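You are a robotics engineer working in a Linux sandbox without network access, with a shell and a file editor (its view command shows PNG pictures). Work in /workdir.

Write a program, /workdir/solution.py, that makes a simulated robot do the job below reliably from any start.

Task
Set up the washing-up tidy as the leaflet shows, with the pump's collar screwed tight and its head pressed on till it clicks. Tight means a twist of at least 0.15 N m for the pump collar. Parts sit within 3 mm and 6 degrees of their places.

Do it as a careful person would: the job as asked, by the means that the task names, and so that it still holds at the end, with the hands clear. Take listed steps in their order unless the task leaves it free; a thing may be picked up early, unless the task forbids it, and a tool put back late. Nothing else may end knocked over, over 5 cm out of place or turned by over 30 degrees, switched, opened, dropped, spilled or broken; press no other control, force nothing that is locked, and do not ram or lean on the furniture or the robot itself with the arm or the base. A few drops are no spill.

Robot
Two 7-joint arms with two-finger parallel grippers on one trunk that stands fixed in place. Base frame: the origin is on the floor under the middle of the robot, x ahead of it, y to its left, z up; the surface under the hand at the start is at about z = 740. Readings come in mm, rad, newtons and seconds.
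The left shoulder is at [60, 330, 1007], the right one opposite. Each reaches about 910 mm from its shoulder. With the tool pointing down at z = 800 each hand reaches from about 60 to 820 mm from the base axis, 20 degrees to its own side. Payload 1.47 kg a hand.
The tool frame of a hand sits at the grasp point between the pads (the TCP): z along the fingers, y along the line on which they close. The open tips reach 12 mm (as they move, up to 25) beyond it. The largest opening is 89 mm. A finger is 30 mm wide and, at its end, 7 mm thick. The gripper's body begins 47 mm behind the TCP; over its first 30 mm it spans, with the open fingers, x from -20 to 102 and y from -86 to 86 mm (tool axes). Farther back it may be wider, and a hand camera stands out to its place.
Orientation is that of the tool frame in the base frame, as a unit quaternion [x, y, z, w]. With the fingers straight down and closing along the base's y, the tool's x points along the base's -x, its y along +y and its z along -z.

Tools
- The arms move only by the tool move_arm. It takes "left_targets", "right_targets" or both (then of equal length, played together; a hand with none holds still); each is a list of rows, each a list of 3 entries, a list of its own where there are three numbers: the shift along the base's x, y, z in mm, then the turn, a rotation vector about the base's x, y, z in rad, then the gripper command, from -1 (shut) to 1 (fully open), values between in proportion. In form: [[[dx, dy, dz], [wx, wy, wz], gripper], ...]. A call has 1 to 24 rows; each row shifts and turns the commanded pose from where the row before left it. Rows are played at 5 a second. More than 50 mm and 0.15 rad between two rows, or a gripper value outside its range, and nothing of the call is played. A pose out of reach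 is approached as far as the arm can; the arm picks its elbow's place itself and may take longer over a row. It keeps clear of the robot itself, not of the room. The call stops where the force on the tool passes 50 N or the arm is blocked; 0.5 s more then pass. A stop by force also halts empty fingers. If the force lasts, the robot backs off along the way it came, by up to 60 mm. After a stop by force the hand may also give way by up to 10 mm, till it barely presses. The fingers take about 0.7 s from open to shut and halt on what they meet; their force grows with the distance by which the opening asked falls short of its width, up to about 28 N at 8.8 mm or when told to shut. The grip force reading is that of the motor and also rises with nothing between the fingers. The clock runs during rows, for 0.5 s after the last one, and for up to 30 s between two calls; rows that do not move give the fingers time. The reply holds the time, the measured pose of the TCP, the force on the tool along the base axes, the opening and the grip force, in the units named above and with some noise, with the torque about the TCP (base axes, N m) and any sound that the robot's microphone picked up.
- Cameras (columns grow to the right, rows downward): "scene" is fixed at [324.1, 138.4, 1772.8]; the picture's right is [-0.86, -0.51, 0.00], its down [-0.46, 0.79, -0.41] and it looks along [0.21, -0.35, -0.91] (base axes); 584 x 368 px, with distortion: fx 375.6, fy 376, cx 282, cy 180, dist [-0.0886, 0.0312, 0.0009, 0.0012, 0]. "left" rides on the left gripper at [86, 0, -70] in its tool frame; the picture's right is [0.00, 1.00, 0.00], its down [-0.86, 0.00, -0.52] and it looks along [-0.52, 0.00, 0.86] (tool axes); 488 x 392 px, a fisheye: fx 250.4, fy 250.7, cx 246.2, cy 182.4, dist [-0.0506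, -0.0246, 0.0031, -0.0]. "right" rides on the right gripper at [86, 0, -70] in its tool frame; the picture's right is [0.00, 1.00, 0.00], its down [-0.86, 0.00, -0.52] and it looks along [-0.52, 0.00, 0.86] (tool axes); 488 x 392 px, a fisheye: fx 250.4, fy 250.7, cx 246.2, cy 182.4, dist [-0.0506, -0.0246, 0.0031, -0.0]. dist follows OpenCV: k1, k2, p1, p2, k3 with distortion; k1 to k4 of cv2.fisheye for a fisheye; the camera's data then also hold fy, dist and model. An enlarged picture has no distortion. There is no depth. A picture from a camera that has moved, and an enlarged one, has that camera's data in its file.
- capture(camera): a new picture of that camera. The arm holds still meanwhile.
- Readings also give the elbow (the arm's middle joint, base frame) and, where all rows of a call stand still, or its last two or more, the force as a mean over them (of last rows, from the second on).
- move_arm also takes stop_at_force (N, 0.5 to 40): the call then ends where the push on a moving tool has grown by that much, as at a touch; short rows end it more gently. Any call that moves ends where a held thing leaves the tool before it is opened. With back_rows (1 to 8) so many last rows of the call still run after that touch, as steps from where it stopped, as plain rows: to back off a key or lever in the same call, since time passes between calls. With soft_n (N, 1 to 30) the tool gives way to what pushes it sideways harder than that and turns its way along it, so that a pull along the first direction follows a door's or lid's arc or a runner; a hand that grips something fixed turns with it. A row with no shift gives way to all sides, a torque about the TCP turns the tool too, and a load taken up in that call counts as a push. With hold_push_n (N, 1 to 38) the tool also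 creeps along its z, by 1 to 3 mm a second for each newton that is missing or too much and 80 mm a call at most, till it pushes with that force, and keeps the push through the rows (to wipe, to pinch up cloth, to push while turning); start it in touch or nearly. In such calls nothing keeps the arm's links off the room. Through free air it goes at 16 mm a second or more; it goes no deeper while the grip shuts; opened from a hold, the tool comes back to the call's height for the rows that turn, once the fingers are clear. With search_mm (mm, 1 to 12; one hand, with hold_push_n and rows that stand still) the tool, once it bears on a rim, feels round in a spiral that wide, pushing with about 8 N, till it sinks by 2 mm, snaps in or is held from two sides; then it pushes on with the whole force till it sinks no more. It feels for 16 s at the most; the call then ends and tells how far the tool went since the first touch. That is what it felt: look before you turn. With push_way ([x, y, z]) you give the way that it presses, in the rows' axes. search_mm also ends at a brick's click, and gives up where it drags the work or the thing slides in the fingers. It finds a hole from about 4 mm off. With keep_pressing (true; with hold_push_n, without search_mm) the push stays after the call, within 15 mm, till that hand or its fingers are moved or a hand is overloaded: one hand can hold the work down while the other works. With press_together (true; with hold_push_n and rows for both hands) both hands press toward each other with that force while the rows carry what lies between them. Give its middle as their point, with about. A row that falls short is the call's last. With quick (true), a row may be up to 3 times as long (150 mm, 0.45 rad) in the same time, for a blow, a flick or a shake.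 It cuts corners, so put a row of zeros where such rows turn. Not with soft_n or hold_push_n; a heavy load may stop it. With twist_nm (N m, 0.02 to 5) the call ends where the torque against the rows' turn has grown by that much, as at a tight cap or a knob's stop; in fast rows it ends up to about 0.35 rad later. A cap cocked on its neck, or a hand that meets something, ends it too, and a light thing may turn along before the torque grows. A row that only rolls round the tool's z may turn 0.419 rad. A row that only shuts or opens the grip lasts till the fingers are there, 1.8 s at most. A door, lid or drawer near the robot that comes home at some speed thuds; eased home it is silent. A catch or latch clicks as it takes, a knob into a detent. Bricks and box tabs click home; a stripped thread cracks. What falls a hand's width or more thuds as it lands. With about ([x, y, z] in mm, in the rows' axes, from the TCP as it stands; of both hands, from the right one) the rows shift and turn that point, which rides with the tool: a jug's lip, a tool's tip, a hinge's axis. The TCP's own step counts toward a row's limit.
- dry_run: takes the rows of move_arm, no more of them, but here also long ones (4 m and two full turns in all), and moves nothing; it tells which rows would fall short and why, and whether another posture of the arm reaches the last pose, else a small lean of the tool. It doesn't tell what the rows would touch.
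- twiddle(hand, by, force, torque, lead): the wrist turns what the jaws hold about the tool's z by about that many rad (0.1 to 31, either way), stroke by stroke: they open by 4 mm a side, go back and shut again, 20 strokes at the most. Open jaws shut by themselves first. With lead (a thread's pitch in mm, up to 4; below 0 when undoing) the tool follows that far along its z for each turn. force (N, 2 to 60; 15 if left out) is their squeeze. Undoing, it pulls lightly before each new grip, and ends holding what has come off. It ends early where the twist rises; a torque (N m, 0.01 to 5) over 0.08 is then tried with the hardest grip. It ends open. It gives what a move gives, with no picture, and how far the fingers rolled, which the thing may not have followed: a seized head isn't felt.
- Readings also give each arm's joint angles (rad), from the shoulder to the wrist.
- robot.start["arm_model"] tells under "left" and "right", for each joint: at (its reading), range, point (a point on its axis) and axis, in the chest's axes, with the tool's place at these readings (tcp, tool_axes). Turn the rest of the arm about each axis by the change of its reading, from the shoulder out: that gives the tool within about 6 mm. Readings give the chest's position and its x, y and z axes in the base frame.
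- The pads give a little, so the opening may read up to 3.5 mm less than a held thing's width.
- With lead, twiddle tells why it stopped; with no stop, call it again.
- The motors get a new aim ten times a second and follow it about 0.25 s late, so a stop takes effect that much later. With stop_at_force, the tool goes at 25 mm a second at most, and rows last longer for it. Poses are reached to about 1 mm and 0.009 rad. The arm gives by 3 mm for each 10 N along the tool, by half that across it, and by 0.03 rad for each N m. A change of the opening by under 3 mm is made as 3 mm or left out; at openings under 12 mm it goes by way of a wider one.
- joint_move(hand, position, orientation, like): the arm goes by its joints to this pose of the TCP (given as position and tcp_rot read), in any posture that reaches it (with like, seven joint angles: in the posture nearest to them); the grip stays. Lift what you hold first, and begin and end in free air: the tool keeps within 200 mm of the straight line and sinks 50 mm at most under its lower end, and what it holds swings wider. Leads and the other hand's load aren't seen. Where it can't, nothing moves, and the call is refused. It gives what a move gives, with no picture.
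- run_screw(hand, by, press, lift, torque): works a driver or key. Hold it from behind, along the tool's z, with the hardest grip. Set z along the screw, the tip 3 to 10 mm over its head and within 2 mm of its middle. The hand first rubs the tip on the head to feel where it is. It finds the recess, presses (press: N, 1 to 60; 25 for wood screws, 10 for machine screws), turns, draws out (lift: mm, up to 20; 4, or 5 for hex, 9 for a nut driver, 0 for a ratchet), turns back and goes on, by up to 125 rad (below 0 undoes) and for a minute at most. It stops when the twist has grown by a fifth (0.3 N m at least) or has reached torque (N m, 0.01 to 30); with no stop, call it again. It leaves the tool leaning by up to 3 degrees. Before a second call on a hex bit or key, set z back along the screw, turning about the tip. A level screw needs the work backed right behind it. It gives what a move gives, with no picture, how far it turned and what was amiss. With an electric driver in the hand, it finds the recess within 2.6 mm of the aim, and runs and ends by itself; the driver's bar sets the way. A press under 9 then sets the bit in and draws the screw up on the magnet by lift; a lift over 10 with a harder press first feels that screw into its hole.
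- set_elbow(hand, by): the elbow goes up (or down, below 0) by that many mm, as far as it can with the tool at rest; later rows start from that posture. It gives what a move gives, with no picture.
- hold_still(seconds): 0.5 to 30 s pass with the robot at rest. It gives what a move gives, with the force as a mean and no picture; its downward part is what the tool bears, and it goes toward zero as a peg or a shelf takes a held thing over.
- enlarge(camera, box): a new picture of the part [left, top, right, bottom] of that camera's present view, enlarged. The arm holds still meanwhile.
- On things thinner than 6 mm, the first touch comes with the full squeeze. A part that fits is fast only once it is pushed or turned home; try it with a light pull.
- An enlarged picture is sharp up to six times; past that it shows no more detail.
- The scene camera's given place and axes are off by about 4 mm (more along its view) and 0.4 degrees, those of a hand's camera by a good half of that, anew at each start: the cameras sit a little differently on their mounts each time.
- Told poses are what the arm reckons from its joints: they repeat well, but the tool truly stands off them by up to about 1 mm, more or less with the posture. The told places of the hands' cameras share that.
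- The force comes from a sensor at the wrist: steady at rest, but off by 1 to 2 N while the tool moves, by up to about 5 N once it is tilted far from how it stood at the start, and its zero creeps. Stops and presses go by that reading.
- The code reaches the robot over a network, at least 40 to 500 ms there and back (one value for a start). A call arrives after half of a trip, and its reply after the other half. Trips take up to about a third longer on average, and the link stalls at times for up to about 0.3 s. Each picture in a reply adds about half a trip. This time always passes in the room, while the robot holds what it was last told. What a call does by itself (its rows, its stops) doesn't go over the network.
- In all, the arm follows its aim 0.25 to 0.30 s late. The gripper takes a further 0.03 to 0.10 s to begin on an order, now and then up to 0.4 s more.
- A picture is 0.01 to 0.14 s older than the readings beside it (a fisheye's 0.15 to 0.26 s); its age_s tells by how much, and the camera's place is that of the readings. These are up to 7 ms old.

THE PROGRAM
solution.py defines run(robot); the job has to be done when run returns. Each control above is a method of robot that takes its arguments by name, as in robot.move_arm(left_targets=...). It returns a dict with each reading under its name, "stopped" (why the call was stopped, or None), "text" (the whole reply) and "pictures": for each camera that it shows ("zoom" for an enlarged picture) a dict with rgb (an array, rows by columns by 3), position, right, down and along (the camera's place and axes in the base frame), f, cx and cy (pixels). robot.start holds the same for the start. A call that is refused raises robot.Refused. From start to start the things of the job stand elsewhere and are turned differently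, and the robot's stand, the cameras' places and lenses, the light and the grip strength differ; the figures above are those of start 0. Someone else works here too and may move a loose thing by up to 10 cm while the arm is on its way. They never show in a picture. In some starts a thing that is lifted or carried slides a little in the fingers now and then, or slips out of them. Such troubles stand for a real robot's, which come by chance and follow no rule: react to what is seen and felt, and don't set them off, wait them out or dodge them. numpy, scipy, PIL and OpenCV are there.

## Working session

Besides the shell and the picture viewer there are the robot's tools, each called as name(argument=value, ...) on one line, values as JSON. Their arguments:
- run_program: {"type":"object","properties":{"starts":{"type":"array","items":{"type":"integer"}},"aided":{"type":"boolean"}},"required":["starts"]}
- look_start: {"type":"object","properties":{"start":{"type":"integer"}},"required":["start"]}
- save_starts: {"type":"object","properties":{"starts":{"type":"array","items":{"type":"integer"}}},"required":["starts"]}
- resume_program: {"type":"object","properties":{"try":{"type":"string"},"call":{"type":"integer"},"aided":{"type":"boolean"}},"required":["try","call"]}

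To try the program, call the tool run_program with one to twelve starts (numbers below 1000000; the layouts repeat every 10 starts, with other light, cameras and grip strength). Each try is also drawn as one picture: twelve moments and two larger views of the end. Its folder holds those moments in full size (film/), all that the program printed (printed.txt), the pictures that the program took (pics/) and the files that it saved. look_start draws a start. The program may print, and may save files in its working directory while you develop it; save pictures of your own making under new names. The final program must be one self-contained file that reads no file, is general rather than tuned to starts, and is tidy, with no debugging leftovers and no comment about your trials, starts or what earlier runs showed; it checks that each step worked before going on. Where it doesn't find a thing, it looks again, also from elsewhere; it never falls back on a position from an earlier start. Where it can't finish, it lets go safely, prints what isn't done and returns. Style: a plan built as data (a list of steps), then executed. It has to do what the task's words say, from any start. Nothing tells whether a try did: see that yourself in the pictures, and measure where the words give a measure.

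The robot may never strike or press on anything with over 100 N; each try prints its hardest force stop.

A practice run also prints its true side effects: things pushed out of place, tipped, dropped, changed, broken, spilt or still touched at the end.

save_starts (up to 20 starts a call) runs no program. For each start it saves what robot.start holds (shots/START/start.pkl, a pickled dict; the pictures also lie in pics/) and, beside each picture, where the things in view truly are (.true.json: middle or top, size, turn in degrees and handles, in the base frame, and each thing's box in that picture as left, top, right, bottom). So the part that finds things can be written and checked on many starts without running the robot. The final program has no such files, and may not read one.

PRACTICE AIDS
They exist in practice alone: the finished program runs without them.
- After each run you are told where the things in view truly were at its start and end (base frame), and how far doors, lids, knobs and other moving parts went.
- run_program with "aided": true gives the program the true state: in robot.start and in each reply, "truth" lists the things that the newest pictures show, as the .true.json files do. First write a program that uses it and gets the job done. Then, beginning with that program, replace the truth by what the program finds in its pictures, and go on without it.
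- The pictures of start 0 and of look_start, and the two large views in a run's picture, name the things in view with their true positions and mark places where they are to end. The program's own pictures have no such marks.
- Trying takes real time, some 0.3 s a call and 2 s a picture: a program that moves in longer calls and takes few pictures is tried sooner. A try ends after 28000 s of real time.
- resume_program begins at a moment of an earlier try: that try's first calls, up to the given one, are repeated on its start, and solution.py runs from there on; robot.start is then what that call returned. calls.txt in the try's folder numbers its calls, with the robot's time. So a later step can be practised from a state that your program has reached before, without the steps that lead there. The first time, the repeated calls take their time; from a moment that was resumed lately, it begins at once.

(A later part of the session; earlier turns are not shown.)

```bash
cd /workdir && cat src/c_things.py
```

```text
# ---------------------------------------------------------------- the things

ROUND = 24          # a round thing counts as having this many equal sides
UPRIGHT, UPSIDE_DOWN = np.eye(3), rot(np.pi * X)
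ON_SIDE, ON_END = rot(90 * DEG * X), rot(90 * DEG * Y)
FACING = (-135 * DEG, -45 * DEG)    # the headings at which a thing has its front toward the robot
GRIP = np.dtype([('tool', float, (4, 4)), ('width', float), ('flaw', float), ('stand_off', float)])


@dataclass
class Pinch:
    """A place where the pads may close on a thing, from any side."""
    centre: tuple
    axes: list          # the lines on which they may close
    width: float
    depth: float        # how far the tips reach past the centre
    flaw: float = 0.0   # how much worse it holds than the best pinch
    aside: float = 0.0  # how far off the pads' middle the centre lies, either way


def fan(axis, about, count=ROUND):
    """Directions all round `about`, beginning with `axis`."""
    return list(rot(np.outer(np.arange(count) * 2 * np.pi / count, about)) @ axis)


class Thing:
    """A shape with its colour, its ways of resting and of being held, and its pose once that is known.

    The colour is given relative to the bench's.
    """

    def __init__(self, name, pieces, colour, sides=1, rests=(UPRIGHT,), pinches=(), bears=True, wiry=False, headings=(-np.pi, np.pi)):
        self.name, self.mesh, self.colour = name, Mesh(*pieces), np.array(colour, float)
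        self.sides, self.pinches = sides, pinches
        self.bears = bears          # whether other things can lie on it
        self.wiry = wiry            # whether any straight edge may pass for it in a single picture
        self.headings = headings    # between which it may be turned
        self.top = self.mesh.points[:, 2].max() * Z
        self.rests = [self.resting(axes) for axes in rests]
        self.skin = self.mesh.scatter(int(self.mesh.areas.sum() / (4 if pinches else 9)))[0]
        self.tree = cKDTree(self.skin)
        self.balls = np.column_stack([self.mesh.scatter(120)[0], np.full(120, 3.0)])
        outermost = np.unique((self.mesh.points @ spread_ways(60).T).argmax(axis=0))
        self.feet = np.vstack([self.mesh.points[outermost], self.balls[::5, :3]])
        self.pose = None
        self.last = None        # where it was when it was lost from sight
        self.riders = set()     # the things that are seated on it
        self.stopovers = 0      # how often it has been set down on its way
        self.misses = []        # the grips with which the fingers have missed it

    @property
    def middle(self):
        return carry(self.pose, self.mesh.middle)

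    @property
    def stack(self):
        """Itself and all that rides on it."""
        return [self] + [thing for rider in self.riders for thing in rider.stack]

    @property
    def latest(self):
        """Its pose, or the last one known."""
        return self.last if self.pose is None else self.pose

    def lose(self):
        self.last, self.pose = self.latest, None

    def riders_at(self, pose):
        """All that rides on it, each with the pose that it has when the thing is in `pose`."""
        return [(rider, self.turned_like(pose, self.latest) @ inv(self.latest) @ rider.pose)
                for rider in self.stack[1:] if rider.pose is not None]

    def move_to(self, pose):
        """Takes a newly measured pose; its riders go along."""
        for rider, carried in self.riders_at(pose):
            rider.pose = carried
        self.pose = pose if self.latest is None else self.turned_like(pose, self.latest)

    def turned_like(self, pose, model):
        """Of the poses in which it looks the same as in `pose`, the one nearest to `model`."""
        (xx, xy), (yx, yy) = (inv(pose) @ model)[:2, :2]
        off = np.arctan2(yx - xy, xx + yy)
        return pose @ turned((off if self.sides == ROUND else off - wrapped(off, 2 * np.pi / self.sides)) * Z)

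    def apart(self, one, other):
        """How far its surface in one pose lies, on average, from its surface in the other."""
        return self.tree.query(carry(inv(other) @ one, self.balls[:, :3]))[0].mean()

    def resting(self, axes):
        """The pose, turned like this, in which it touches z = 0 with its middle over the origin."""
        x, y, _ = axes @ self.mesh.middle
        return pose_of((-x, -y, -(self.mesh.points @ axes[2]).min()), axes)

    def grip(self, tool, width, flaw=0.0):
        stand_off = tip_length(width) - carry(inv(tool), self.mesh.points)[:, 2].min() + 20
        return np.array([(tool, width, flaw, stand_off)], GRIP)

    def doubt(self, grips):
        """An extra cost for those grips that are like one that has missed."""
        alike = [np.abs(grips['tool'] - miss['tool'])[:, :3, :3].max(axis=(1, 2)) < 0.3 for miss in self.misses]
        return 3 * sum(alike, np.zeros(len(grips)))

    def gap_to(self, tool, opening):
        """The narrowest gap between it and a hand with this pose in its own frame."""
        balls = moved_balls(tool, hand_balls(opening))
        return (self.tree.query(balls[:, :3], distance_upper_bound=30)[0] - balls[:, 3]).min()

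    @cached_property
    def grips(self):
        """All tool poses, in its own frame, at which the open fingers clear it and nothing but the shut pads touches it."""
        grips = []
        for pinch in self.pinches:
            for closing, aside in itertools.product(pinch.axes, {pinch.aside, -pinch.aside}):
                for way in fan(unit(np.cross(closing, Y if abs(closing[1]) < 0.5 else X)), closing, 48):
                    tool = pose_of(pinch.centre, np.column_stack([np.cross(closing, way), closing, way]))
                    tool = tool @ pose_of((aside, 0, pinch.depth - tip_length(pinch.width)))
                    if self.gap_to(tool, round(pinch.width)) > -0.9 and self.gap_to(tool, gap_for(pinch.width)) > 1.8:
                        grips.append(self.grip(tool, pinch.width, pinch.flaw))
        return np.concatenate(grips)


def tray_shape():
    outer = [ring(120 - i, 52 - i, 10 - i, z) for i, z in ((0, 0), (0, 22.5), (0.45, 23.55), (1.5, 24))]
    pockets = [[ring(half_x + i, half_y + i, corner + i, z, at, steps) for i, z in ((0.8, 24), (0, 20), (0, 9))]
               for at, half_x, half_y, corner, steps in (((-82, 0), 27.3, 27.3, 2.8, 2), ((0, -13), 42.1, 28.3, 2.8, 2),
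                                                         ((82, -13), 28.1, 28.1, 28.1, 10))]
    holes = [[ring(r, r, r, z, (x, 37)) for r, z in ((4.7, 24), (3.65, 20), (3.65, 9))] for x in (-25, 95)]
    return ([loft(outer, (True, False)), plate(outer[-1], [hollow[0] for hollow in pockets + holes])]
            + [loft(hollow, (False, True)) for hollow in pockets + holes])


def board_shape():
    return [loft([ring(280, 135, 15, z) for z in (0, 10)]),
            block((-200, 50, 10), (-170, 80, 54)), block((-62, 108, 10), (82, 128, 54))]


def leaflet_shape():
    """The leaning sheet and, as thin panels, the frames of its pictures."""
    panels = [(a, b, low, high) for low, high in ((98, 185), (185, 270)) for a, b in ((-199, -100), (-100, 0), (0, 99), (99, 199))]
    panels += [(-199, -100, 9, 98), (-100, 49, 9, 98), (55, 192, 17, 78)]
    pieces = [block((-210, 0, 0), (210, 3, 297))]
    pieces += [block((a + 0.1, -0.3, low + 0.1), (b - 0.1, 0.1, high - 0.1)) for a, b, low, high in panels]
    return [(points @ rot(28.5 * DEG * X), faces) for points, faces in pieces]


def cradle_shape():
    return ([block((x - 5, -27, 0), (x + 5, 27, 8)) for x in (-36, 36)]
            + [block((-40.99, y - 4, 8), (40.99, y + 4, 15.5)) for y in (-23, -7.67, 7.67, 23)]
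            + [block((-30, y - 2.9, 15.5), (30, y + 2.9, 41.4)) for y in (-23, 23)])


def flask_shape():
    body = [ring(26 - i, 26 - i, 7 - i, z) for i, z in ((2.6, 0), (0.8, 0.8), (0, 2.6), (0, 88.4), (0.8, 90.2), (2.6, 91))]
    neck = [(21.7, 90.5), (19.1, 96.2), (12.1, 100.8), (13.4, 105), (13.4, 118.8), (12.4, 119.9), (10.7, 119.9), (10.7, 91.5)]
    return [loft(body), lathe(neck)]


def collar_shape():
    profile = [(15, 0), (17.6, 0), (17.6, 16.5), (15.7, 18), (8.6, 18), (8.6, 15.2), (15, 15.2), (15, 0)]
    return [loft([ring(r, r, r, z, steps=10) for r, z in profile], (False, False))]


def rail_shape():
    bend = [(46 + 14 * np.cos(a), 121.5 + 14 * np.sin(a)) for a in np.linspace(0, np.pi / 2, 6)]
    half = [(60, 0), (60, 119.5)] + bend + [(44, 135.5)]
    return [tube(half + [(-x, z) for x, z in half[::-1]], 3)]


def make_things():
    brush = [(20.1, 0), (19.6, 26.5), (20.7, 26.5), (21.1, 30), (20.8, 35), (17.3, 39.7), (11, 41.7), (10.6, 49),
             (15.3, 56), (17, 62), (16.2, 67), (12.3, 70.4), (6, 71.7)]
    barrel = [(2.9, 0), (2.9, 65.5), (8.4, 73.6), (8.4, 105), (13, 105), (13, 107.5), (7.45, 107.5), (7.45, 120.6),
              (4, 123), (4, 137.9), (2.9, 139)]
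    dish = [(26, 0), (27, 1), (27, 25), (26, 26), (24.7, 26), (23.7, 25), (23.7, 5)]
    head = [lathe([(4, 12), (4, 0), (10.8, 0), (12, 19.4), (10, 22)]), tube([(9, 16), (37.8, 15.5), (45.1, 11)], 3.3)]
    spout_down = rot(12.5 * DEG * Y)
    return SimpleNamespace(
        tray=Thing('tray', tray_shape(), (0.42, 0.53, 0.49)),
        board=Thing('board', board_shape(), (0.83, 0.63, 0.45), headings=FACING),
        leaflet=Thing('leaflet', leaflet_shape(), (1.24, 1.24, 1.26), bears=False, headings=FACING),
        cradle=Thing('sponge cradle', cradle_shape(), (0.75, 0.59, 0.4), 2, (UPRIGHT, ON_SIDE, ON_END, UPSIDE_DOWN),
                     [Pinch((0, 0, 32), [Y], 52, 11), Pinch((0, 0, 35), [Y], 52, 6, 0.5),
                      Pinch((0, 0, 14), [Y], 54, 8, 1), Pinch((0, 20, 25), [Z, -Z], 34, 8, 2)]),
        dish=Thing('brush dish', [lathe(dish, 12)], (0.8, 0.75, 0.68), ROUND, (UPRIGHT, ON_END, UPSIDE_DOWN),
                   [Pinch((0, 0, 22), [Y], 54, 3.5, 0.5), Pinch((0, 0, 13), [Y], 54, 7), Pinch((0, 19, 13), [Z, -Z], 26, 10, 2),
                    Pinch((0, 22.7, 22), [Y, -Y], 8.7, 3.5, 1.5)]),
        brush=Thing('palm brush', [lathe(brush)], (0.94, 0.79, 0.56), ROUND, (UPRIGHT, ON_END),
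                    [Pinch((0, 0, 32), [Y], 42, 7), Pinch((0, 0, 62), [Y], 34, 10, 1)]),
        flask=Thing('flask', flask_shape(), (1.12, 1.07, 1.0), 4, (UPRIGHT, ON_END),
                    [Pinch((0, 0, 80), [Y], 52, 12), Pinch((0, 0, 65), [Y], 52, 12)]),
        barrel=Thing('pump barrel', [lathe(barrel, 8)], (0.92, 0.89, 0.87), ROUND, (rot(84.5 * DEG * Y),),
                     [Pinch((0, 0, 115), [Y], 15, 5), Pinch((0, 0, 125), [Y], 15, 10, 1), Pinch((0, 0, 87), [Y], 17, 6, 2)]),
        collar=Thing('pump collar', collar_shape(), (0.64, 0.64, 0.62), ROUND, (UPRIGHT, ON_END, UPSIDE_DOWN),
                     [Pinch((0, 0, 10), [Y], 35.5, 6), Pinch((0, 0, 14), [Y], 35.5, 4, 0.7), Pinch((0, 0, 4), [Y], 35.5, 4, 0.7),
                      Pinch((0, 12, 9), [Z, -Z], 18, 8, 2)]),
        head=Thing('pump head', head, (0.29, 0.28, 0.27), 1, (UPRIGHT, spout_down @ ON_SIDE, spout_down @ ON_SIDE.T, ON_END.T, UPSIDE_DOWN),
                   [Pinch((0, 0, 13), fan(Y, Z), 23.5, 8), Pinch((0, 0, 17), fan(Y, Z), 23.5, 5, 0.7),
                    Pinch((0, 0, 5.5), fan(Y, Z), 22, 6, 2, 12), Pinch((0, 0, 7), [Y, -Y], 22.5, 4, 2),
                    Pinch((0, 0, 11), [Z, -Z], 22, 6, 2.5), Pinch((17.5, 0, 13), [X, -X], 59, 7, 4),
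                    *(Pinch((29, 0, 15.7), fan(Y, X), 6.6, depth, flaw) for depth, flaw in ((10, 5), (7, 6), (4, 8)))]),
        rail=Thing('cloth rail', rail_shape(), (0.75, 0.7, 0.65), 2, (ON_SIDE,),
                   [Pinch((0, 0, 135.5), fan(Y, X), 6, 9), Pinch((0, 0, 135.5), [Z, -Z], 6, 1.5, 3),
                    Pinch((60, 0, 95), fan(Y, Z), 6, 6, 3), Pinch((60, 0, 95), [X, -X], 6, 1.5, 4),
                    Pinch((60, 0, 55), fan(Y, Z, 8), 6, 6, 4), Pinch((60, 0, 20), fan(Y, Z, 8), 6, 6, 5)], wiry=True))


@dataclass
class Seat:
    """Where a part belongs: at a point of another thing, upright and in line with a frame."""
    part: Thing
    base: Thing
    at: tuple
    frame: Thing
    depth: float                # how far the part sinks in
    entered: float = 5.0        # how far short of its place it is safely in
    leeway: float = 5.0         # how far aside it may seem to sit; more than its place allows where that guides it
    loose: float = 0.0          # how much higher it sits before it is screwed or pressed home
    push: float = 0.0           # with how many newtons the hand that brings it may press it on
    from_above: float = 0.0     # how much it matters that this hand comes from above
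    hides_base: bool = False    # whether too little of the base shows under it to be measured
    slack: tuple = np.inf       # by how many degrees it may stay turned about its x, y and z, where its place lets it turn

    @property
    def pose(self):
        return pose_of(carry(self.base.pose, self.at), rot(heading(self.frame.pose[:3, 0]) * Z))

    @property
    def nearest(self):
        """The seated pose that asks the least turn of the part."""
        return self.part.turned_like(self.pose, self.part.pose)

    @property
    def miss(self):
        """The shift and turn that would seat the part."""
        return twist_between(self.part.pose, self.nearest, np.zeros(3))

    @property
    def holds(self):
        """Whether the part sits here; one that is fastened later may still be loose."""
        miss = twist_between(self.part.pose, self.nearest, self.part.mesh.middle)
        return (length(miss[:2]) < self.leeway and -self.loose - 4.5 < miss[2] < 4.5
                and length(miss[3:5]) < (12 if self.loose else 5.5) * DEG)

    @property
    def askew(self):
        """The turn that sets the seated part straight, its lean being judged by its top; none where it is straight enough."""
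        off = inv(self.nearest) @ self.part.pose
        turn = turn_onto(carry(off, self.part.top), Z) - heading(off[:3, 0]) * Z
        return np.hstack([np.zeros(3), self.nearest[:3, :3] @ np.where(np.abs(turn) > np.multiply(self.slack, DEG), turn, 0)])

    @property
    def likely_poses(self):
        """Poses in which the part may have come to rest here."""
        heights = np.outer(np.arange(0, self.loose + 1, 2.5), Z)
        return (shifted(self.pose, heights)[:, None] @ spins(ROUND)[:ROUND // self.part.sides]).reshape(-1, 4, 4)


def make_seats(things):
    """The parts' places in the tidy, as the leaflet shows them, and the holders in which two of them come."""
    tray, board = things.tray, things.board
    return SimpleNamespace(
        cradle=Seat(things.cradle, tray, (0, -13, 9), tray, depth=15),
        dish=Seat(things.dish, tray, (82, -13, 9), tray, depth=15),
        brush=Seat(things.brush, things.dish, (0, 0, 5), tray, depth=21, leeway=2.4),
        flask=Seat(things.flask, tray, (-82, 0, 9), tray, depth=15),
        barrel=Seat(things.barrel, things.flask, (0, 0, 15), tray, depth=105),
        collar=Seat(things.collar, things.barrel, (0, 0, 93), tray, depth=46, entered=11, leeway=4, loose=8, from_above=2),
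        head=Seat(things.head, things.barrel, (0, 0, 129), tray, depth=10, entered=6.5, leeway=7, loose=8, push=22, from_above=4,
                  hides_base=True, slack=(np.inf, np.inf, 3.5)),
        rail=Seat(things.rail, tray, (35, 37, 9), tray, depth=15, leeway=8, from_above=4, slack=(1.0, 2.5, np.inf)),
        barrel_holder=Seat(things.barrel, board, (-185, 65, 14), board, depth=40),
        rail_holder=Seat(things.rail, board, (10, 118, 14), board, depth=40))
```

```bash
cd /workdir && cat src/j_job.py
```

```text
# ---------------------------------------------------------------- handling the parts

TIGHT = 0.23        # the twist to which the collar is screwed, in N m
PITCH = 3.0         # of its thread


def come_near(rig, arm, at, grip):
    """Brings the hand, opened for a grip, to where it can slide in to the pose `at`."""
    rig.open_to(arm, gap_for(grip['width']))
    rig.travel(arm, withdrawn(at, grip['stand_off']), at)


def slide_in(rig, arm, at, grip):
    """Slides the open fingers in to the pose `at`, a little higher where they catch; tells whether they got there."""
    if not rig.slide(arm, withdrawn(at, grip['stand_off'] - 12), 5, stop_at_force=6):
        for goal in (at, shifted(at, 2.5 * Z)):
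            if rig.slide(arm, goal, 4, stop_at_force=5):
                rig.slide(arm, shifted(arm.tool, 1.5 * Z))
            if length((arm.tool - at)[:3, 3]) < 4.5:
                return True
    return False


def close_on(rig, arm, thing, at, grip):
    """Slides the fingers round a thing, shuts them and checks that they hold it."""
    there = slide_in(rig, arm, at, grip)
    if there:
        rig.open_to(arm, 0)
    log('   gripped', arm.opening, 'of', grip['width'], 'off', np.round(twist_between(at, arm.tool, np.zeros(3))[:3], 1), 'force', arm.force)  # dev
    if not there or abs(arm.opening - grip['width'] + 1) > 3.5:
        let_go(rig, arm, grip)
        thing.misses.append(grip)
        thing.lose()
        raise Setback(f'the fingers missed the {thing.name}')


def let_go(rig, arm, grip):
    rig.open_to(arm, gap_for(grip['width']))
    rig.slide(arm, withdrawn(arm.tool, grip['stand_off']), 5, stop_at_force=12)


def check_hold(rig, arm):
    """Measures how the load lies in the fingers."""
    thing = arm.held
    views = two_views(rig, landmarks(thing), corners(thing, 18), [thing], arm)
    if measure(rig, [guess_hold(rig, arm, views)], views):
        raise Setback(f'the {thing.name} is not seen in the fingers')


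def pick_up(rig, thing, move):
    """Takes a last look at a thing, lifts it and measures how it lies in the fingers; False if it is not as planned."""
    arm, grip, thing.pose = move.arm, move.grip, move.start
    come_near(rig, arm, move.start @ grip['tool'], grip)
    confirm(rig, thing, arm)
    change = twist_between(move.start, thing.pose, thing.mesh.middle)
    if length(change[:3]) > 5 or length(change[3:]) > 9 * DEG:
        log('   changed', np.round(change, 2))  # dev
        return False
    move.start = thing.pose
    close_on(rig, arm, thing, move.start @ grip['tool'], grip)
    rise = rig.room(arm, thing).rise(thing, thing.pose)
    arm.held, arm.hold, arm.grip, arm.source = thing, inv(arm.tool) @ thing.pose, grip, arm.tool
    if rig.slide(arm, shifted(arm.tool, rise * Z), 5, stop_at_force=12):
        release_at(rig, arm, arm.source)
        thing.lose()
        raise Setback(f'the {thing.name} does not come free')
    check_hold(rig, arm)
    return True


def lower(rig, arm, at, height):
    """Lowers the tool to `at`, gently from that height on, till its load bears; tells how far above `at` that was."""
    for above, step, force in ((height, 4, 6), (3, 3, 6), (-8, 1, 4)):
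        if arm.tool[2, 3] > at[2, 3] + above and rig.slide(arm, shifted(at, above * Z), step, stop_at_force=force):
            break
    log('   bears at', np.round(twist_between(at, arm.tool, np.zeros(3)) * [1, 1, 1, 57.3, 57.3, 57.3], 1), 'force', arm.force)  # dev
    return arm.tool[2, 3] - at[2, 3]


def release_at(rig, arm, at):
    lower(rig, arm, at, 10)
    let_go(rig, arm, arm.grip)


def set_down(rig, arm, at):
    """Carries the load to where the tool has the pose `at`, and leaves it there."""
    rig.travel(arm, shifted(at, rig.room(arm).rise(arm.held, at @ arm.hold) * Z), at)
    arm.held.stopovers += 1
    release_at(rig, arm, at)


def line_up(rig, arm, seat):
    """Holds the load just over its seat, lined up by sight; gives the tool's pose that seats it, or None if the load has swung."""
    for _ in range(4):
        views = seat_views(rig, seat, arm)
        unseen = measure(rig, [guess_hold(rig, arm, views), guess_upright(seat.base)], views)
        if seat.base in unseen:
            seat.base.lose()
        if unseen:
            raise Setback(f'the {unseen[0].name} is not seen where it should be')
        miss, at = seat.miss, seat.nearest @ inv(arm.hold)
        log('   miss', np.round(miss * [1, 1, 1, 57.3, 57.3, 57.3], 1))  # dev
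        if length(miss[3:]) > 10 * DEG:
            rig.slide(arm, shifted(arm.tool, 25 * Z), 5, stop_at_force=12)
            return None
        rig.slide(arm, shifted(at, (seat.depth + HOVER) * Z), 5, stop_at_force=6)
        if length(miss[:2]) < 3 and length(miss[3:]) < 3 * DEG:
            return at
    raise Setback(f'the {seat.part.name} does not stay in line')


def push_down(rig, arm, depth, most):
    """Presses straight down in small steps till a click, that depth or that many newtons; then eases off."""
    touch, unloaded, clicks = arm.tool, arm.force, rig.clicks
    for _ in range(14):
        sunk = touch[2, 3] - arm.tool[2, 3]
        if rig.clicks > clicks or sunk > depth or arm.force[2] - unloaded[2] > most:
            break
        rig.slide(arm, shifted(touch, -(sunk + 3) * Z), 1.5)
        log('   push', np.round((arm.tool - touch)[:3, 3], 1), arm.force - unloaded, rig.clicks)  # dev
    for _ in range(4):
        if arm.force[2] - unloaded[2] > 3:
            rig.slide(arm, shifted(arm.tool, (arm.force - unloaded) * (0.25, 0.25, 0.55)), 3)
            log('   ease', np.round((arm.tool - touch)[:3, 3], 1), arm.force - unloaded)  # dev


def sink_in(rig, arm, seat, at, asides):
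    """Lowers the load into its seat and tells whether it went in.

    Where it catches on the rim, it is lowered again from where the hand has given way to, then from the spots aside.
    """
    for aside in [np.zeros(3), *asides]:
        for _ in range(3):
            short = lower(rig, arm, shifted(at, aside), seat.depth + 2.5)
            if seat.push and short < seat.depth + 3:
                push_down(rig, arm, short + 2, seat.push)
            if arm.tool[2, 3] - at[2, 3] < seat.entered:
                return True
            aside = (arm.tool - at)[:3, 3] * (1, 1, 0)
        rig.slide(arm, shifted(at, aside + (seat.depth + 5) * Z), 5, stop_at_force=12)
    return False


def put_in(rig, seat, move):
    """Carries the load to its seat and lowers it in, lining it up anew where it stands on the rim; False if it has swung."""
    arm, hover = move.arm, (seat.depth + HOVER) * Z
    at = move.end @ inv(arm.hold)
    rig.travel(arm, shifted(at, hover + 15 * Z), at)
    for asides in ([], fan(1.4 * X, Z, 6), fan(2.6 * Y, Z, 9)):
        rig.slide(arm, shifted(at, hover), 5, stop_at_force=6)
        at = line_up(rig, arm, seat)
        if at is None:
            return False
        at = meddle(at, seat, len(asides))  # dev
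        if sink_in(rig, arm, seat, at, asides):
            let_go(rig, arm, move.grip)
            return True
    raise Setback(f'the {seat.part.name} does not go in')


def drag(rig, thing, move):
    """Presses the finger tips on a thing and draws it along."""
    arm, at = move.arm, move.start @ move.grip['tool']
    come_near(rig, arm, at, move.grip)
    confirm(rig, thing, arm)
    if thing.apart(thing.pose, move.start) < 2:
        rig.open_to(arm, 0)
        lower(rig, arm, at, 8)
        rig.slide(arm, shifted(arm.tool, (move.end - move.start)[:3, 3]), 3, hold_push_n=4, push_way=[0, 0, -1])
        rig.slide(arm, shifted(arm.tool, 25 * Z), 5, stop_at_force=12)
        thing.pose = move.end
        thing.lose()


def next_move(rig, seat, direct):
    part = seat.part
    rooms = {arm: rig.room(arm, part, parked=True) for arm in rig.arms}
    move = plan_move(rooms, seat, rig.things.board, direct)
    if move.kind is None and not any(arm.held for arm in rig.arms):
        move = plan_drag(rooms, part)
    if move.kind is None:
        raise NoWay(f'there is no way to move the {part.name}')
    log('  move', part.name, describe(move))  # dev
    return move


def deliver(rig, seat, direct):
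    """Takes the part that is held to its seat or to a stopover, and tells whether it sits after that."""
    for _ in range(3):
        move = next_move(rig, seat, direct)
        if move.kind == 'set down':
            set_down(rig, move.arm, move.end @ inv(move.arm.hold))
            return False
        if put_in(rig, seat, move):
            return inspect(rig, seat, move.arm)
    raise Setback(f'the {seat.part.name} keeps sliding in the fingers')


def advance(rig, seat, direct=True):
    """Makes one move with a part, and tells whether it sits after that."""
    need(rig, seat.part)
    move = next_move(rig, seat, direct)
    if move.kind == 'drag':
        drag(rig, seat.part, move)
        return False
    return pick_up(rig, seat.part, move) and deliver(rig, seat, direct)


def poise(rig, arm, pose, height):
    """Holds the load that high over a pose; gives the tool's pose that brings it there, or None if the load has swung."""
    at = pose @ inv(arm.hold)
    rig.travel(arm, shifted(at, (height + 15) * Z), at)
    check_hold(rig, arm)
    at = pose @ inv(arm.hold)
    if length(twist_between(arm.tool, at, np.zeros(3))[3:]) > 15 * DEG:
        return None
    rig.slide(arm, shifted(at, height * Z), 5, stop_at_force=6)
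    return at


def rake_in(rig, part, move):
    """With the rail in hand, draws a part nearer; then puts the rail back, or lays it down if it has swung."""
    arm, holder, pull = move.arm, rig.seats.rail_holder, (move.end[1] - move.end[0])[:3, 3]
    at = poise(rig, arm, move.end[0], 30)
    if at is not None:
        rig.slide(arm, at, 4, stop_at_force=4)
        rig.slide(arm, shifted(arm.tool, pull), 4, stop_at_force=6)
        part.pose = shifted(part.pose, 0.85 * (arm.tool - at)[:3, 3] * (1, 1, 0))
        rig.slide(arm, shifted(arm.tool, 45 * Z - 10 * unit(pull)), 5, stop_at_force=6)
        at = poise(rig, arm, move.start, holder.depth + HOVER)
    if at is not None and sink_in(rig, arm, holder, at, fan(1.4 * X, Z, 6)):
        let_go(rig, arm, move.grip)
    else:
        deliver(rig, rig.seats.rail, direct=False)
    part.lose()


def make_way(rig, part):
    """Sees to a part that no hand gets at, while the rail is still in its holder; tells whether there was anything to try.

    A part that lies far off is raked in with the rail. Otherwise the rail, which may be in the way, is laid on the board.
    """
    rail = rig.things.rail
    need(rig, rail)
    if part is rail or any(arm.held for arm in rig.arms) or not rig.seats.rail_holder.holds:
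        return False
    move = plan_rake({arm: rig.room(arm, rail, part, parked=True) for arm in rig.arms}, rail, part)
    if move.kind: log('  rake', move.arm.hand, round(move.cost, 1), move.grip['tool'][:3].T.round(2).tolist(), (move.end[1] - move.end[0])[:3, 3])  # dev
    if move.kind is None:
        advance(rig, rig.seats.rail, direct=False)
    elif pick_up(rig, rail, move):
        rake_in(rig, part, move)
    return True


def fit_part(rig, seat):
    """Brings a part to its seat, if need be by way of the board, and sees that it sits."""
    need(rig, seat.frame, seat.base, seat.part)
    if length(seat.miss[:3]) < 15 and inspect(rig, seat):
        return
    if seat.part.riders:
        raise Setback(f'the {seat.part.name} is off its place, with other parts on it')
    seat.base.riders.discard(seat.part)
    for _ in range(6):
        try:
            if advance(rig, seat):
                return
        except NoWay:
            if not make_way(rig, seat.part):
                seat.part.lose()
                raise
    raise Setback(f'the {seat.part.name} does not get to its place')


def come_over(rig, seat, grips):
    """Brings a hand straight over a seated part; gives the arm, the grip and the pose to slide down to."""
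    part = seat.part
    options = [(cost, arm, grip, pose) for arm in rig.arms for grip, cost, pose in
               zip(grips, *rate_pose(levelled(part.pose, part.mesh.middle), part.sides, 25, arm, rig.room(arm, part, parked=True), grips))]
    cost, arm, grip, pose = min(options, key=itemgetter(0))
    if cost == np.inf:
        raise Setback(f'no hand gets over the {part.name}')
    come_near(rig, arm, pose @ grip['tool'], grip)
    if not inspect(rig, seat, arm):
        raise Setback(f'the {part.name} has come off')
    return arm, grip, part.turned_like(levelled(part.pose, carry(grip['tool'], 15 * Z)), pose) @ grip['tool']


def top_grips(thing):
    return thing.grips[(thing.grips['flaw'] == 0) & (thing.grips['tool'][:, 2, 2] < -0.999)]


def screw_on(rig, seat):
    """Puts the collar on the flask's neck and turns it till the twist rises."""
    if seat.part not in seat.base.riders or seat.part.pose is None or seat.base.pose is None:
        fit_part(rig, seat)
    arm, grip, at = come_over(rig, seat, top_grips(seat.part))
    close_on(rig, arm, seat.part, at, grip)
    stopped = rig.call('twiddle', hand=arm.hand, by=22, force=20, torque=TIGHT, lead=PITCH)
    seat.part.pose = shifted(seat.part.pose, (arm.tool[2, 3] - at[2, 3]) * Z)
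    let_go(rig, arm, grip)
    if not inspect(rig, seat, arm) or 'torque' not in (stopped or '') or seat.miss[2] < -3:
        raise Setback(f'the {seat.part.name} is not tight yet')
    seat.part.pose = seat.nearest


def press_on(rig, seat):
    """Puts the head on the pump's stem; unless it has clicked by then, the finger tips press it home."""
    clicks = rig.clicks
    fit_part(rig, seat)
    if rig.clicks == clicks or seat.miss[2] < -3:
        top = pose_of(seat.part.top + tip_length(0) * Z, UPSIDE_DOWN)
        arm, _, at = come_over(rig, seat, np.concatenate([seat.part.grip(spin @ top, 0) for spin in spins(ROUND)]))
        rig.open_to(arm, 0)
        lower(rig, arm, at, 6)
        push_down(rig, arm, seat.loose + 4, 36)
        rig.slide(arm, shifted(at, 25 * Z))
        if not inspect(rig, seat, arm) or seat.miss[2] < -3:
            raise Setback(f'the {seat.part.name} is not home yet')


def straighten(rig, seat):
    """Grips a seated part that is turned or leans, and sets it straight as it stands."""
    arm, grip, at = come_over(rig, seat, top_grips(seat.part))
    if seat.askew.any():
        close_on(rig, arm, seat.part, at, grip)
        turn, foot = seat.askew, seat.part.pose[:3, 3]
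        rig.slide(arm, twisted(arm.tool, turn, foot), 3)
        seat.part.pose = twisted(seat.part.pose, turn, foot)
        let_go(rig, arm, grip)
        inspect(rig, seat, arm)


def set_true(rig, seat):
    """Sees that a part sits, and sits straight."""
    need(rig, seat.frame, seat.base, seat.part)
    if not seat.holds:
        fit_part(rig, seat)
    for _ in range(4):
        if seat.askew.any():
            straighten(rig, seat)
    if seat.askew.any():
        raise Setback(f'the {seat.part.name} does not stay straight')


def look_all_over(rig, *seats):
    """Looks at the finished tidy, and sees to any part that no longer sits."""
    tray = rig.things.tray
    need(rig, tray, *(seat.part for seat in seats))
    points = np.vstack([landmarks(seat.part)[::6] for seat in seats])
    views = two_views(rig, points, np.vstack([corners(thing, 5) for thing in tray.stack]), tray.stack)
    unseen = measure(rig, [Guess(thing, thing.pose, LEVEL) for thing in [seat.part for seat in reversed(seats)] + [tray]], views)
    for seat in seats:  # dev
        log('   final', seat.part.name, np.round(seat.miss * [1, 1, 1, 57.3, 57.3, 57.3], 1), seat.holds, seat.part in unseen)  # dev
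    for seat in seats:
        if seat.part in unseen:
            inspect(rig, seat)
        set_true(rig, seat)


def draw_back(rig):
    for arm in rig.arms:
        rig.park(arm)


def clear_hands(rig):
    """Puts back what is held, or at least down, and draws the hands away from the bench."""
    for arm in sorted(rig.arms, key=lambda arm: arm.held is not None):
        thing = arm.held
        with suppress(Setback):
            if arm.tool[2, 3] < TALLEST + 40:
                rise = rig.room(arm).rise(thing, arm.tool @ arm.hold) if thing else 50
                rig.slide(arm, shifted(arm.tool, rise * Z), 5, stop_at_force=8)
            if thing:
                set_down(rig, arm, arm.source)
        with suppress(Setback):
            if arm.held:
                release_at(rig, arm, shifted(arm.tool, (TABLE - carry(arm.tool @ arm.hold, thing.feet)[:, 2].min()) * Z))
            rig.park(arm)
        if thing:
            thing.lose()


# ---------------------------------------------------------------- the plan

TRIES = 8


@dataclass
class Step:
    title: str
    action: callable
    seats: tuple = ()


def make_plan(seats):
    return [Step('find the tray and the parts', survey),
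            Step('set the sponge cradle into the middle pocket', fit_part, (seats.cradle,)),
            Step('set the brush dish into the round pocket', fit_part, (seats.dish,)),
            Step('stand the brush in its dish', fit_part, (seats.brush,)),
            Step('stand the flask in the square pocket', fit_part, (seats.flask,)),
            Step('hang the pump barrel in the flask', fit_part, (seats.barrel,)),
            Step('screw the collar on tight', screw_on, (seats.collar,)),
            Step('press the pump head on till it clicks', press_on, (seats.head,)),
            Step('point the spout at the cradle', set_true, (seats.head,)),
            Step('stand the cloth rail in its holes', fit_part, (seats.rail,)),
            Step('set the cloth rail upright', set_true, (seats.rail,)),
            Step('check that all still sits', look_all_over, (seats.cradle, seats.dish, seats.brush, seats.flask, seats.head, seats.rail)),
            Step('draw the hands back', draw_back)]


def perform(rig, step):
    """Carries out a step, beginning it anew after a setback of any kind; tells whether it was done."""
    for _ in range(TRIES):
        try:
            step.action(rig, *step.seats)
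            return True
        except Exception as setback:
            if not isinstance(setback, Setback): log('>>> CRASH', traceback.format_exc())  # dev
            print(f'{step.title}: {setback}')
            clear_hands(rig)
    return False


def run(robot):
    robot = Counted(robot)  # dev
    rig = Rig(robot)
    rig = maybe_resumed(rig)  # dev
    plan = make_plan(rig.seats)
    for done, step in enumerate(plan):
        if skip_step(rig, done, step): continue  # dev
        if not perform(rig, step):
            print('Not done:', '; '.join(step.title for step in plan[done:]))
            verdict(rig)  # dev
            return
    print('The washing-up tidy is set up.')
    verdict(rig)  # dev
```

```bash
cd /workdir && cat src/h_sight.py
```

```text
# ---------------------------------------------------------------- finding and measuring the things

TALLEST = TABLE + 170                           # no part stands higher
AREA = np.array([(-270, -560), (370, 500)])     # where parts may lie, from the tray's middle
NEARBY = 190                                    # a lost part is first sought this far round its last place
TILES = [(-70, -280), (220, -280), (220, 0), (-70, 0), (-70, 290), (220, 290)]


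def corners(thing, margin, pose=None):
    """The corners of the box round a thing."""
    box = zip(thing.mesh.points.min(axis=0) - margin, thing.mesh.points.max(axis=0) + margin)
    return carry(thing.pose if pose is None else pose, list(itertools.product(*box)))


def landmarks(thing, pose=None):
    return carry(thing.pose if pose is None else pose, thing.balls[5::10, :3])


def patch(centre, half):
    """Points spread over a square of the bench."""
    return np.array([(centre[0] + a, centre[1] + b, TABLE + 20) for a, b in itertools.product((-half, 0, half), repeat=2)])


def nearer_arm(rig, point):
    return min(rig.arms, key=lambda arm: abs(arm.pivots[0, 1] - point[1]))


def two_views(rig, points, frame, but, worker=None):
    """Pictures of `frame` by both cameras, from different sides; a worker's camera stays where it is."""
    if worker is None:
        worker = nearer_arm(rig, points.mean(axis=0))
        if length((rig.other(worker).tool[:3, 3] - points.mean(axis=0))[:2]) < 150:
            rig.park(rig.other(worker))
        rig.watch(worker, points, but=but)
    rig.watch(rig.other(worker), points, [(worker.tool @ CAMERA)[:3, 3]], but)
    views = [view for view in (rig.snap(rig.other(worker), frame), rig.snap(worker, frame)) if view]
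    if not views:
        raise Setback('neither camera faces the work')
    return views


def identify(rig, thing, pose, worker=None):
    """Takes a close look at where a thing is thought to lie; gives its best fit there or near by, if any is convincing."""
    views = two_views(rig, landmarks(thing, pose), corners(thing, 22, pose), thing.stack, worker)
    search = Search(thing, views, rig.placed(*thing.stack))
    rivals = search.candidates(carry(pose, thing.mesh.middle)[:2] + [[-30], [30]], rig.homes(thing), 2400)
    return search.best([pose] + rivals[:4])


def confirm(rig, thing, worker=None):
    """Sees that a thing still lies about where it did, and takes its pose anew."""
    guess = identify(rig, thing, thing.pose, worker)
    if guess is None:
        thing.lose()
        raise Setback(f'the {thing.name} is not where it was')
    thing.move_to(guess.pose)


def single_out(rig, thing, poses):
    """Looks closely at up to three of these places, till one shows the thing plainly; it takes the best pose seen."""
    guesses = []
    for _ in range(3):
        if poses and not any(guess.closure > PLAIN for guess in guesses):
            guesses += filter(None, [identify(rig, thing, poses[0])])
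            poses = [pose for pose in poses if length(carry(pose - poses[0], thing.mesh.middle)) > 25]
    if guesses:
        thing.move_to(max(guesses, key=attrgetter('closure')).pose)


def look_over(rig, centre, earlier):
    """Pictures a square of the bench from above, from another side than the earlier pictures of it."""
    arm = nearer_arm(rig, centre)
    if abs(rig.other(arm).tool[1, 3] - centre[1]) < 330:
        rig.park(rig.other(arm))
    rig.watch(arm, patch(centre, 80), [view.eye for view in earlier], [rig.things.tray], (400, 470), 0.95)
    return [view for view in [rig.snap(arm, patch(centre, 165))] if view]


def whereabouts(thing, middle, reach):
    """The corners of the area in which a thing may lie: clear of the walls, and within reach of its last place."""
    area = middle + AREA + thing.mesh.radius * np.array([(0, 1), (-1, 0)])
    return area if thing.last is None else np.clip(carry(thing.last, thing.mesh.middle)[:2] + [[-reach], [reach]], *area)


def seek(rig, things):
    """Looks for lost things: first round where they last were, then all over the bench, then from other sides."""
    middle = rig.things.tray.latest[:2, 3]
    nearby = [tuple(carry(thing.last, thing.mesh.middle)[:2]) for thing in things if thing.last is not None]
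    tiles, pictures = [tuple(middle + tile) for tile in TILES], {}
    for arm in rig.arms:
        rig.park(arm)
    with rig.keeping_above(TALLEST):
        for centres, reach in [(2 * nearby, NEARBY)] + 3 * [(tiles, np.inf)]:
            for centre in centres:
                pictures[centre] = pictures.get(centre, []) + look_over(rig, centre, pictures.get(centre, []))
            views = sum(pictures.values(), [])
            if centres is tiles:
                measure(rig, [Guess(thing, thing.pose, GROUNDED) for thing in (rig.things.board, rig.things.leaflet)], views)
            for thing in (thing for thing in things if thing.pose is None and views):
                poses = Search(thing, views, rig.placed(*thing.stack)).candidates(whereabouts(thing, middle, reach), rig.homes(thing))
                log('  seek', thing.name, [(carry(p, thing.mesh.middle).round().tolist(), round(float(MERITS[id(p)]), 2)) for p in poses[:3]])  # dev
                holders = [seat.pose for seat in rig.seats_of(thing) if seat.base is rig.things.board and thing.last is None]
                single_out(rig, thing, holders + poses)
            if all(thing.pose is not None for thing in things):
                return


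def trace(rig, seat):
    """Looks for a lost part in its seat, wherever that is by now; one that is covered by others is taken to be there."""
    if seat.base.pose is not None:
        with suppress(Setback):
            confirm(rig, seat.base)
    need(rig, seat.base, seat.frame)
    if seat.part.riders:
        seat.part.move_to(seat.pose)
    else:
        single_out(rig, seat.part, [seat.pose])


def need(rig, *things):
    """Makes sure that the poses of these things are known."""
    for thing in things:
        for seat in vars(rig.seats).values():
            if thing.pose is None and seat.part is thing and thing in seat.base.riders:
                trace(rig, seat)
        if thing.pose is None:
            seek(rig, [thing])
        if thing.pose is None:
            raise Setback(f'the {thing.name} is not to be found')


def find_fixture(rig, thing, views):
    """Seeks the board, the tray or the leaflet, and stands it on what is known; tells whether it was found."""
    search = Search(thing, views, rig.placed())
    guess = search.best(search.candidates(BENCH, count=30000)[:4])
    if guess:
        thing.pose = search.relief.settle(thing, levelled(guess.pose, thing.mesh.middle)[None])[0]
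    return guess is not None


def overview(rig):
    """Finds the board, then the tray on it, then the leaflet, in wide pictures from high up."""
    missing, views = [rig.things.board, rig.things.tray, rig.things.leaflet], []
    for _ in range(3):
        for arm in rig.arms:
            centre = (640, 0.35 * arm.pivots[0, 1])
            rig.park(rig.other(arm))
            rig.watch(arm, patch(centre, 100), [view.eye for view in views if view.arm is arm], (), (520, 600), 0.9)
            views += [view for view in [rig.snap(arm, patch(centre, 330))] if view]
            arm.white = np.median([view.rgb[::4, ::4] for view in views if view.arm is arm], axis=(0, 1, 2))
        while find_fixture(rig, missing[0], views):
            missing.pop(0)
            if not missing:
                return
    raise Setback(f'the {missing[0].name} is not in sight')


def calibrate(rig):
    """Finds which way round the tray stands and how the cameras sit on their mounts, from pictures of the tray from six sides."""
    tray, views = rig.things.tray, []
    for _, arm in itertools.product(range(3), rig.arms):
        rig.park(rig.other(arm))
        rig.watch(arm, landmarks(tray), [view.eye for view in views if view.arm is arm], [tray], (280, 340))
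        views += [view for view in [rig.snap(arm, corners(tray, 12))] if view]
    pose = max(tray.pose @ spins(2), key=lambda pose: fit([Guess(tray, pose, GROUNDED)], views, [], WIDE + FINE)[0].gain)
    guess, = fit([Guess(tray, pose, GROUNDED * [1, 1, 0.25, 1, 1, 1])], views, [], WIDE + FINE, True, 500)
    show(guess, views, [])  # dev
    for arm in rig.arms: log('   mount', np.round(twist_between(np.eye(4), arm.mount, np.zeros(3)) * [1, 1, 1, 57.3, 57.3, 57.3], 2))  # dev
    if guess.score < SURE:
        raise Setback('the tray is not where it seemed to be')
    tray.pose = guess.pose


def survey(rig):
    """Finds everything afresh. The hands stay high till all that they could catch on is known; a low part may turn up later."""
    things = rig.things
    tall, low = [things.barrel, things.rail, things.flask, things.cradle, things.brush], [things.dish, things.head, things.collar]
    rig.forget()
    overview(rig)
    rig.floor = TALLEST
    calibrate(rig)
    seek(rig, tall + low)
    need(rig, *tall)
    rig.floor = TABLE


def measure(rig, guesses, views):
    """Fits the guesses to the views together. Things that fit take their new poses; the others are given back."""
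    others = [(thing.mesh, thing.pose) for thing in rig.placed(*(guess.thing for guess in guesses))]
    for guess in guesses:
        guess.pose = refit(guess, views, others + [other.body for other in guesses if other is not guess]).pose
    fit(guesses, views, others, FINE[1:])
    for guess in guesses: show(guess, views, others + [g.body for g in guesses if g is not guess], guess.score < KEPT)  # dev
    for guess in reversed(guesses):
        if guess.score > KEPT:
            guess.thing.move_to(guess.pose)
    for arm in rig.arms:
        if arm.held:
            arm.hold = inv(arm.tool) @ arm.held.pose
    return [guess.thing for guess in guesses if guess.score <= KEPT]


def guess_hold(rig, arm, views, count=10000):
    """A guess at the pose of what is held, which may have slid or swung between the pads."""
    slides, swings = CHANCE.normal(0, (9, 0.5, 9), (count, 3)), np.outer(CHANCE.uniform(-1.8, 1.8, count), Y)
    poses = arm.tool @ pose_of(slides, rot(swings)) @ arm.hold
    merits = Search(arm.held, views, rig.placed(arm.held)).merits(poses, 3.0)
    return Guess(arm.held, arm.held.pose, LOOSE, poses[np.argsort(-merits)[:7]])


def guess_lean(thing):
    """A guess at the pose of a thing that was stood up and may have tipped."""
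    return Guess(thing, thing.pose, LOOSE, [thing.pose @ turned(5 * DEG * axis) for axis in (X, Y, -X, -Y)])


def guess_upright(thing):
    return Guess(thing, levelled(thing.pose, thing.mesh.middle), LEVEL)


def seat_views(rig, seat, worker=None):
    """Two pictures of a part and the rim of its seat."""
    rim = carry(seat.pose, list(itertools.product((-25, 25), (-25, 25), (seat.depth - 15, seat.depth))))
    points = np.vstack([landmarks(seat.part)[::2], rim[1::2] + 8 * Z])
    return two_views(rig, points, np.vstack([corners(seat.part, 10), rim]), seat.part.stack, worker)


def inspect(rig, seat, worker=None):
    """Measures a part against its seat and tells whether it sits there."""
    part, base = seat.part, seat.base
    guesses = [guess_lean(part)] if seat.hides_base else [guess_lean(part), guess_upright(base)]
    unseen = measure(rig, guesses, seat_views(rig, seat, worker))
    if part in unseen or (unseen and not seat.holds):
        for thing in unseen:
            thing.lose()
        raise Setback(f'the {unseen[0].name} is not seen in its place')
    log('   seated miss', np.round(seat.miss * [1, 1, 1, 57.3, 57.3, 57.3], 1), seat.holds, 'askew', np.round(seat.askew[3:] / DEG, 1))  # dev
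    base.riders = base.riders | {part} if seat.holds else base.riders - {part}
    return seat.holds
```

```bash
cd /workdir && ls runs | tail -25 && ls runs/060*155* 2>/dev/null | head -40; cat dev/t_brush.py; cat dev/hooks.py
```

```text
055_start131
055_start135
056_start140
056_start141
056_start142
056_start143
056_start144
056_start145
056_start146
056_start147
056_start148
056_start149
057_start145
058_start145
059_start105
060_start150
060_start151
060_start152
060_start153
060_start154
060_start155
060_start156
060_start157
060_start158
060_start159
calls.txt
film
film.png
fits
log.txt
pics
printed.txt
solution.py
state0.pkl
state1.pkl
state10.pkl
state11.pkl
state12.pkl
state2.pkl
state3.pkl
state4.pkl
state5.pkl
state6.pkl
state7.pkl
state8.pkl
state9.pkl
exec(open('/workdir/dev/t_seq.py').read())
T={0:(561,-90),1:(561,10),2:(561,-90),3:(561,-40),4:(561,10),5:(611,-90),6:(561,60),7:(561,-40),8:(561,-140),9:(561,10)}
def show(*a): pass
A,B,S,J=[],[],[],[]
for f in sorted(glob.glob('/workdir/runs/0[3-6]*_start1*/log.txt')):
    n=int(f.split('start')[1].split('/')[0]); t=open(f).read(); run_=f.split('/')[-2]
    if 'STEP 4' not in t or 'STEP 3' not in t or 'STEP 0' not in t or n==146: continue
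    x,y=T[n%10]; s3=t[t.index('STEP 3'):t.index('STEP 4')]
    for k in re.findall(r'\[(\d+)\] brush dish mid',s3)[:2]:
        try: rig,thing,pose,views=from_fit(run_,int(k))
        except Exception as e: continue
        th=rig.things; true=np.array((x-12.6,y-81.9))
        B.append([*(pose[:2,3]-true),n])
        th.dish.pose=rig.seats.dish.pose
        others=[(o.mesh,o.pose) for o in rig.placed(th.tray)]
        g=refit(guess_upright(th.tray),views,others); g,=fit([g],views,others,FINE[1:])
        A.append([*(carry(g.pose,rig.seats.dish.at)[:2]-true),n]); S.append(g.score)
for name,E in (('by tray',A),('by dish',B)):
    E=np.array(E); r=np.hypot(E[:,0],E[:,1]); _print(name,len(E),'mean',E[:,:2].mean(0).round(2),'sd',E[:,:2].std(0).round(2),'r pct',np.percentile(r,[50,80,90,97,100]).round(1)); _print(E[np.argsort(-r)[:8]].round(1).tolist())
_print('tray scores',np.percentile(S,[0,3,10,50]).round(2))


# ======================================================== development only
import pickle, time, re, os, traceback
from PIL import Image
np.set_printoptions(suppress=True, linewidth=200, precision=2)
SHOWN, MERITS, NOTED, LAST = [], {}, [], {}
_LOG = []
def log(*a):
    if not _LOG: _LOG.append(open('log.txt', 'w') if not os.getcwd().rstrip('/') == '/workdir' else __import__('sys').stdout)
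    print(*a, file=_LOG[0], flush=True)
_print = print
def print(*a, **k):
    if 'file' not in k and _LOG and _LOG[0].name == 'log.txt': log('>>>', *a)
    _print(*a, **k)
def describe(m):
    a, b = m.start @ m.grip['tool'], m.end @ m.grip['tool']
    f = lambda t: 'tilt %.0f az %.0f cam %.0f' % (angle_between(t[:3, 2], -Z) / DEG, heading(t[:3, 2]) / DEG, heading(t[:3, 0]) / DEG)
    return '%s cost %.1f w %.0f flaw %.1f %s | %s -> %s at %s up %s' % (m.arm.hand, m.cost, m.grip['width'], m.grip['flaw'], m.kind, f(a), f(b), np.round(m.end[:3, 3]), np.round(m.end[:3, 2], 1))
def overlay(v, mesh, pose, others):
    im = np.clip(v.rgb * 1.3, 0, 255).astype('u1').copy()
    for u in v.project(carry(pose, v.outline(mesh, pose, 300, others)[0]))[0]:
        cv2.circle(im, (int(round(u[0])), int(round(u[1]))), 1, (255, 0, 255), -1)
    up = -v.pose[2, :2]
    k = int(round(np.arctan2(up[0], up[1]) / (np.pi / 2))) % 4
    return np.ascontiguousarray(np.rot90(im, -k))
def note(search, g):
    NOTED.append('t%.0f s%.2f C%.2f g%.0f c%.2f' % (angle_between(g.pose[:3, 2], Z) / DEG, g.score, g.closure, g.gain, search.rate(g.pose[None], 2.0)[1][0]))
def show(g, views, others, bad=False):
    n = len(SHOWN); SHOWN.append(g.thing.name)
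    log('   [%d]%s %s mid %s tilt %.1f yaw %.1f score %.2f C %.2f %s share %s moved %.1f' % (n, ' BAD' * bool(bad), g.thing.name, np.round(g.middle, 1), angle_between(g.pose[:3, 2], Z) / DEG, heading(g.pose[:3, 0]) / DEG, g.score, g.closure, g.scores, g.shares,
        length(g.middle - g.thing.middle) if g.thing.pose is not None else -1), '{%s}' % ' | '.join(NOTED) if len(NOTED) > 1 or (bad and NOTED) else '')
    NOTED.clear()
    if views and _LOG[0].name == 'log.txt':
        os.makedirs('fits', exist_ok=True)
        Image.fromarray(np.hstack([cv2.resize(overlay(v, *g.body, others), (488, 488)) for v in views[:6]])).save('fits/%03d.jpg' % n, quality=88)
        pickle.dump(dict(name=g.thing.name, pose=g.pose, views=[v.raw for v in views], poses={k: t.pose for k, t in vars(LAST['rig'].things).items()}, mounts={a.hand: a.mount for a in LAST['rig'].arms}, whites={a.hand: a.white for a in LAST['rig'].arms}), open('fits/%03d.pkl' % n, 'wb'))
_V0 = View.__init__
def _vinit(s, p, a, b):
    _V0(s, p, a, b); s.raw = dict(hand=a.hand, pic={k: v for k, v in p.items() if k != 'rgb'}, png=cv2.imencode('.png', p['rgb'])[1], balls=b.astype('f4'))
View.__init__ = _vinit
NAMES = {'tidy tray': 'tray', 'tidy parts board': 'board', 'sponge cradle': 'cradle', 'brush dish': 'dish', 'palm brush': 'brush', 'square flask': 'flask', 'pump barrel': 'barrel', 'pump collar': 'collar', 'pump head': 'head', 'cloth rail': 'rail'}
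def watch_reply(rig, control, arguments, reply):
    LAST['t'] = reply.get('t'); LAST['rig'] = rig
    heard = reply['text'].partition('heard:')[2].split('\n')[0]
    stop = reply['stopped'] or ''
    if heard or (stop and not ('as much as was asked' in stop and arguments.get('stop_at_force', 0) <= 4)) or control == 'twiddle' or 'search_mm' in arguments:
        extra = [l for l in reply['text'].split('\n') if re.match('fingers|strokes|search|felt', l)]
        log('   ! call %d t %.0f' % (rig.robot.n, reply['t']), control, arguments.get('stop_at_force', ''), stop[:150], 'HEARD' * bool(heard), heard, *extra)
        if 'search_mm' in arguments: log(reply['text'].split('\n')[-3:])
class Counted:
    def __init__(s, robot): s.r, s.n, s.start, s.Refused = robot, 0, {**RESUME['start'], 'pictures': RESUME['lens']} if RESUME else robot.start, robot.Refused
    def __getattr__(s, name):
        f = getattr(s.r, name)
        def g(**k):
            r = f(**k); s.n += 1
            return r
        return g
RESUME = None
def skip_step(rig, k, step):
    if RESUME and k < RESUME['step']: return True
    st = {'poses': {n: t.pose for n, t in vars(rig.things).items()}, 'lasts': {n: t.last for n, t in vars(rig.things).items()}, 'riders': {n: [r.name for r in t.riders] for n, t in vars(rig.things).items()},
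          'mounts': [a.mount for a in rig.arms], 'whites': [a.white for a in rig.arms], 'orders': [a.order for a in rig.arms], 'joints': [a.joints for a in rig.arms], 'call': rig.robot.n, 'step': k,
          'start': {n: v for n, v in rig.robot.start.items() if n != 'pictures'}, 'lens': {a.hand: {**a.lens, 'rgb': np.zeros(a.lens['rgb'].shape[:2] + (0,))} for a in rig.arms}}
    pickle.dump(st, open('state%d.pkl' % k, 'wb')); log('STEP', k, step.title, 'call', rig.robot.n, 't', LAST.get('t'), 'cpu %.0f' % time.process_time())
def restore(robot, st):
    robot.start = {**st['start'], 'pictures': st['lens']}; robot.n = st['call']
    rig = Rig(robot); by = {t.name: t for t in vars(rig.things).values()}
    for n, p in st['poses'].items():
        t = getattr(rig.things, n); t.pose, t.last, t.riders = p, st['lasts'][n], {by[r] for r in st['riders'][n]}
    for a, m, o, w, j in zip(rig.arms, st['mounts'], st['orders'], st['whites'], st['joints']): a.mount, a.order, a.white, a.joints = m, o, w, j; a.tool = a.tools(j[None])[0]
    rig.floor = TABLE; LAST['rig'] = rig
    return rig
def maybe_resumed(rig):
    log('start')
    if not RESUME: return rig
    rig = restore(rig.robot, RESUME); rig.call('hold_still', seconds=0.5)
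    return rig
def meddle(at, seat, attempt): return at
def verdict(rig): log('END call', rig.robot.n, 't', LAST.get('t'), 'cpu %.0f' % time.process_time())
```

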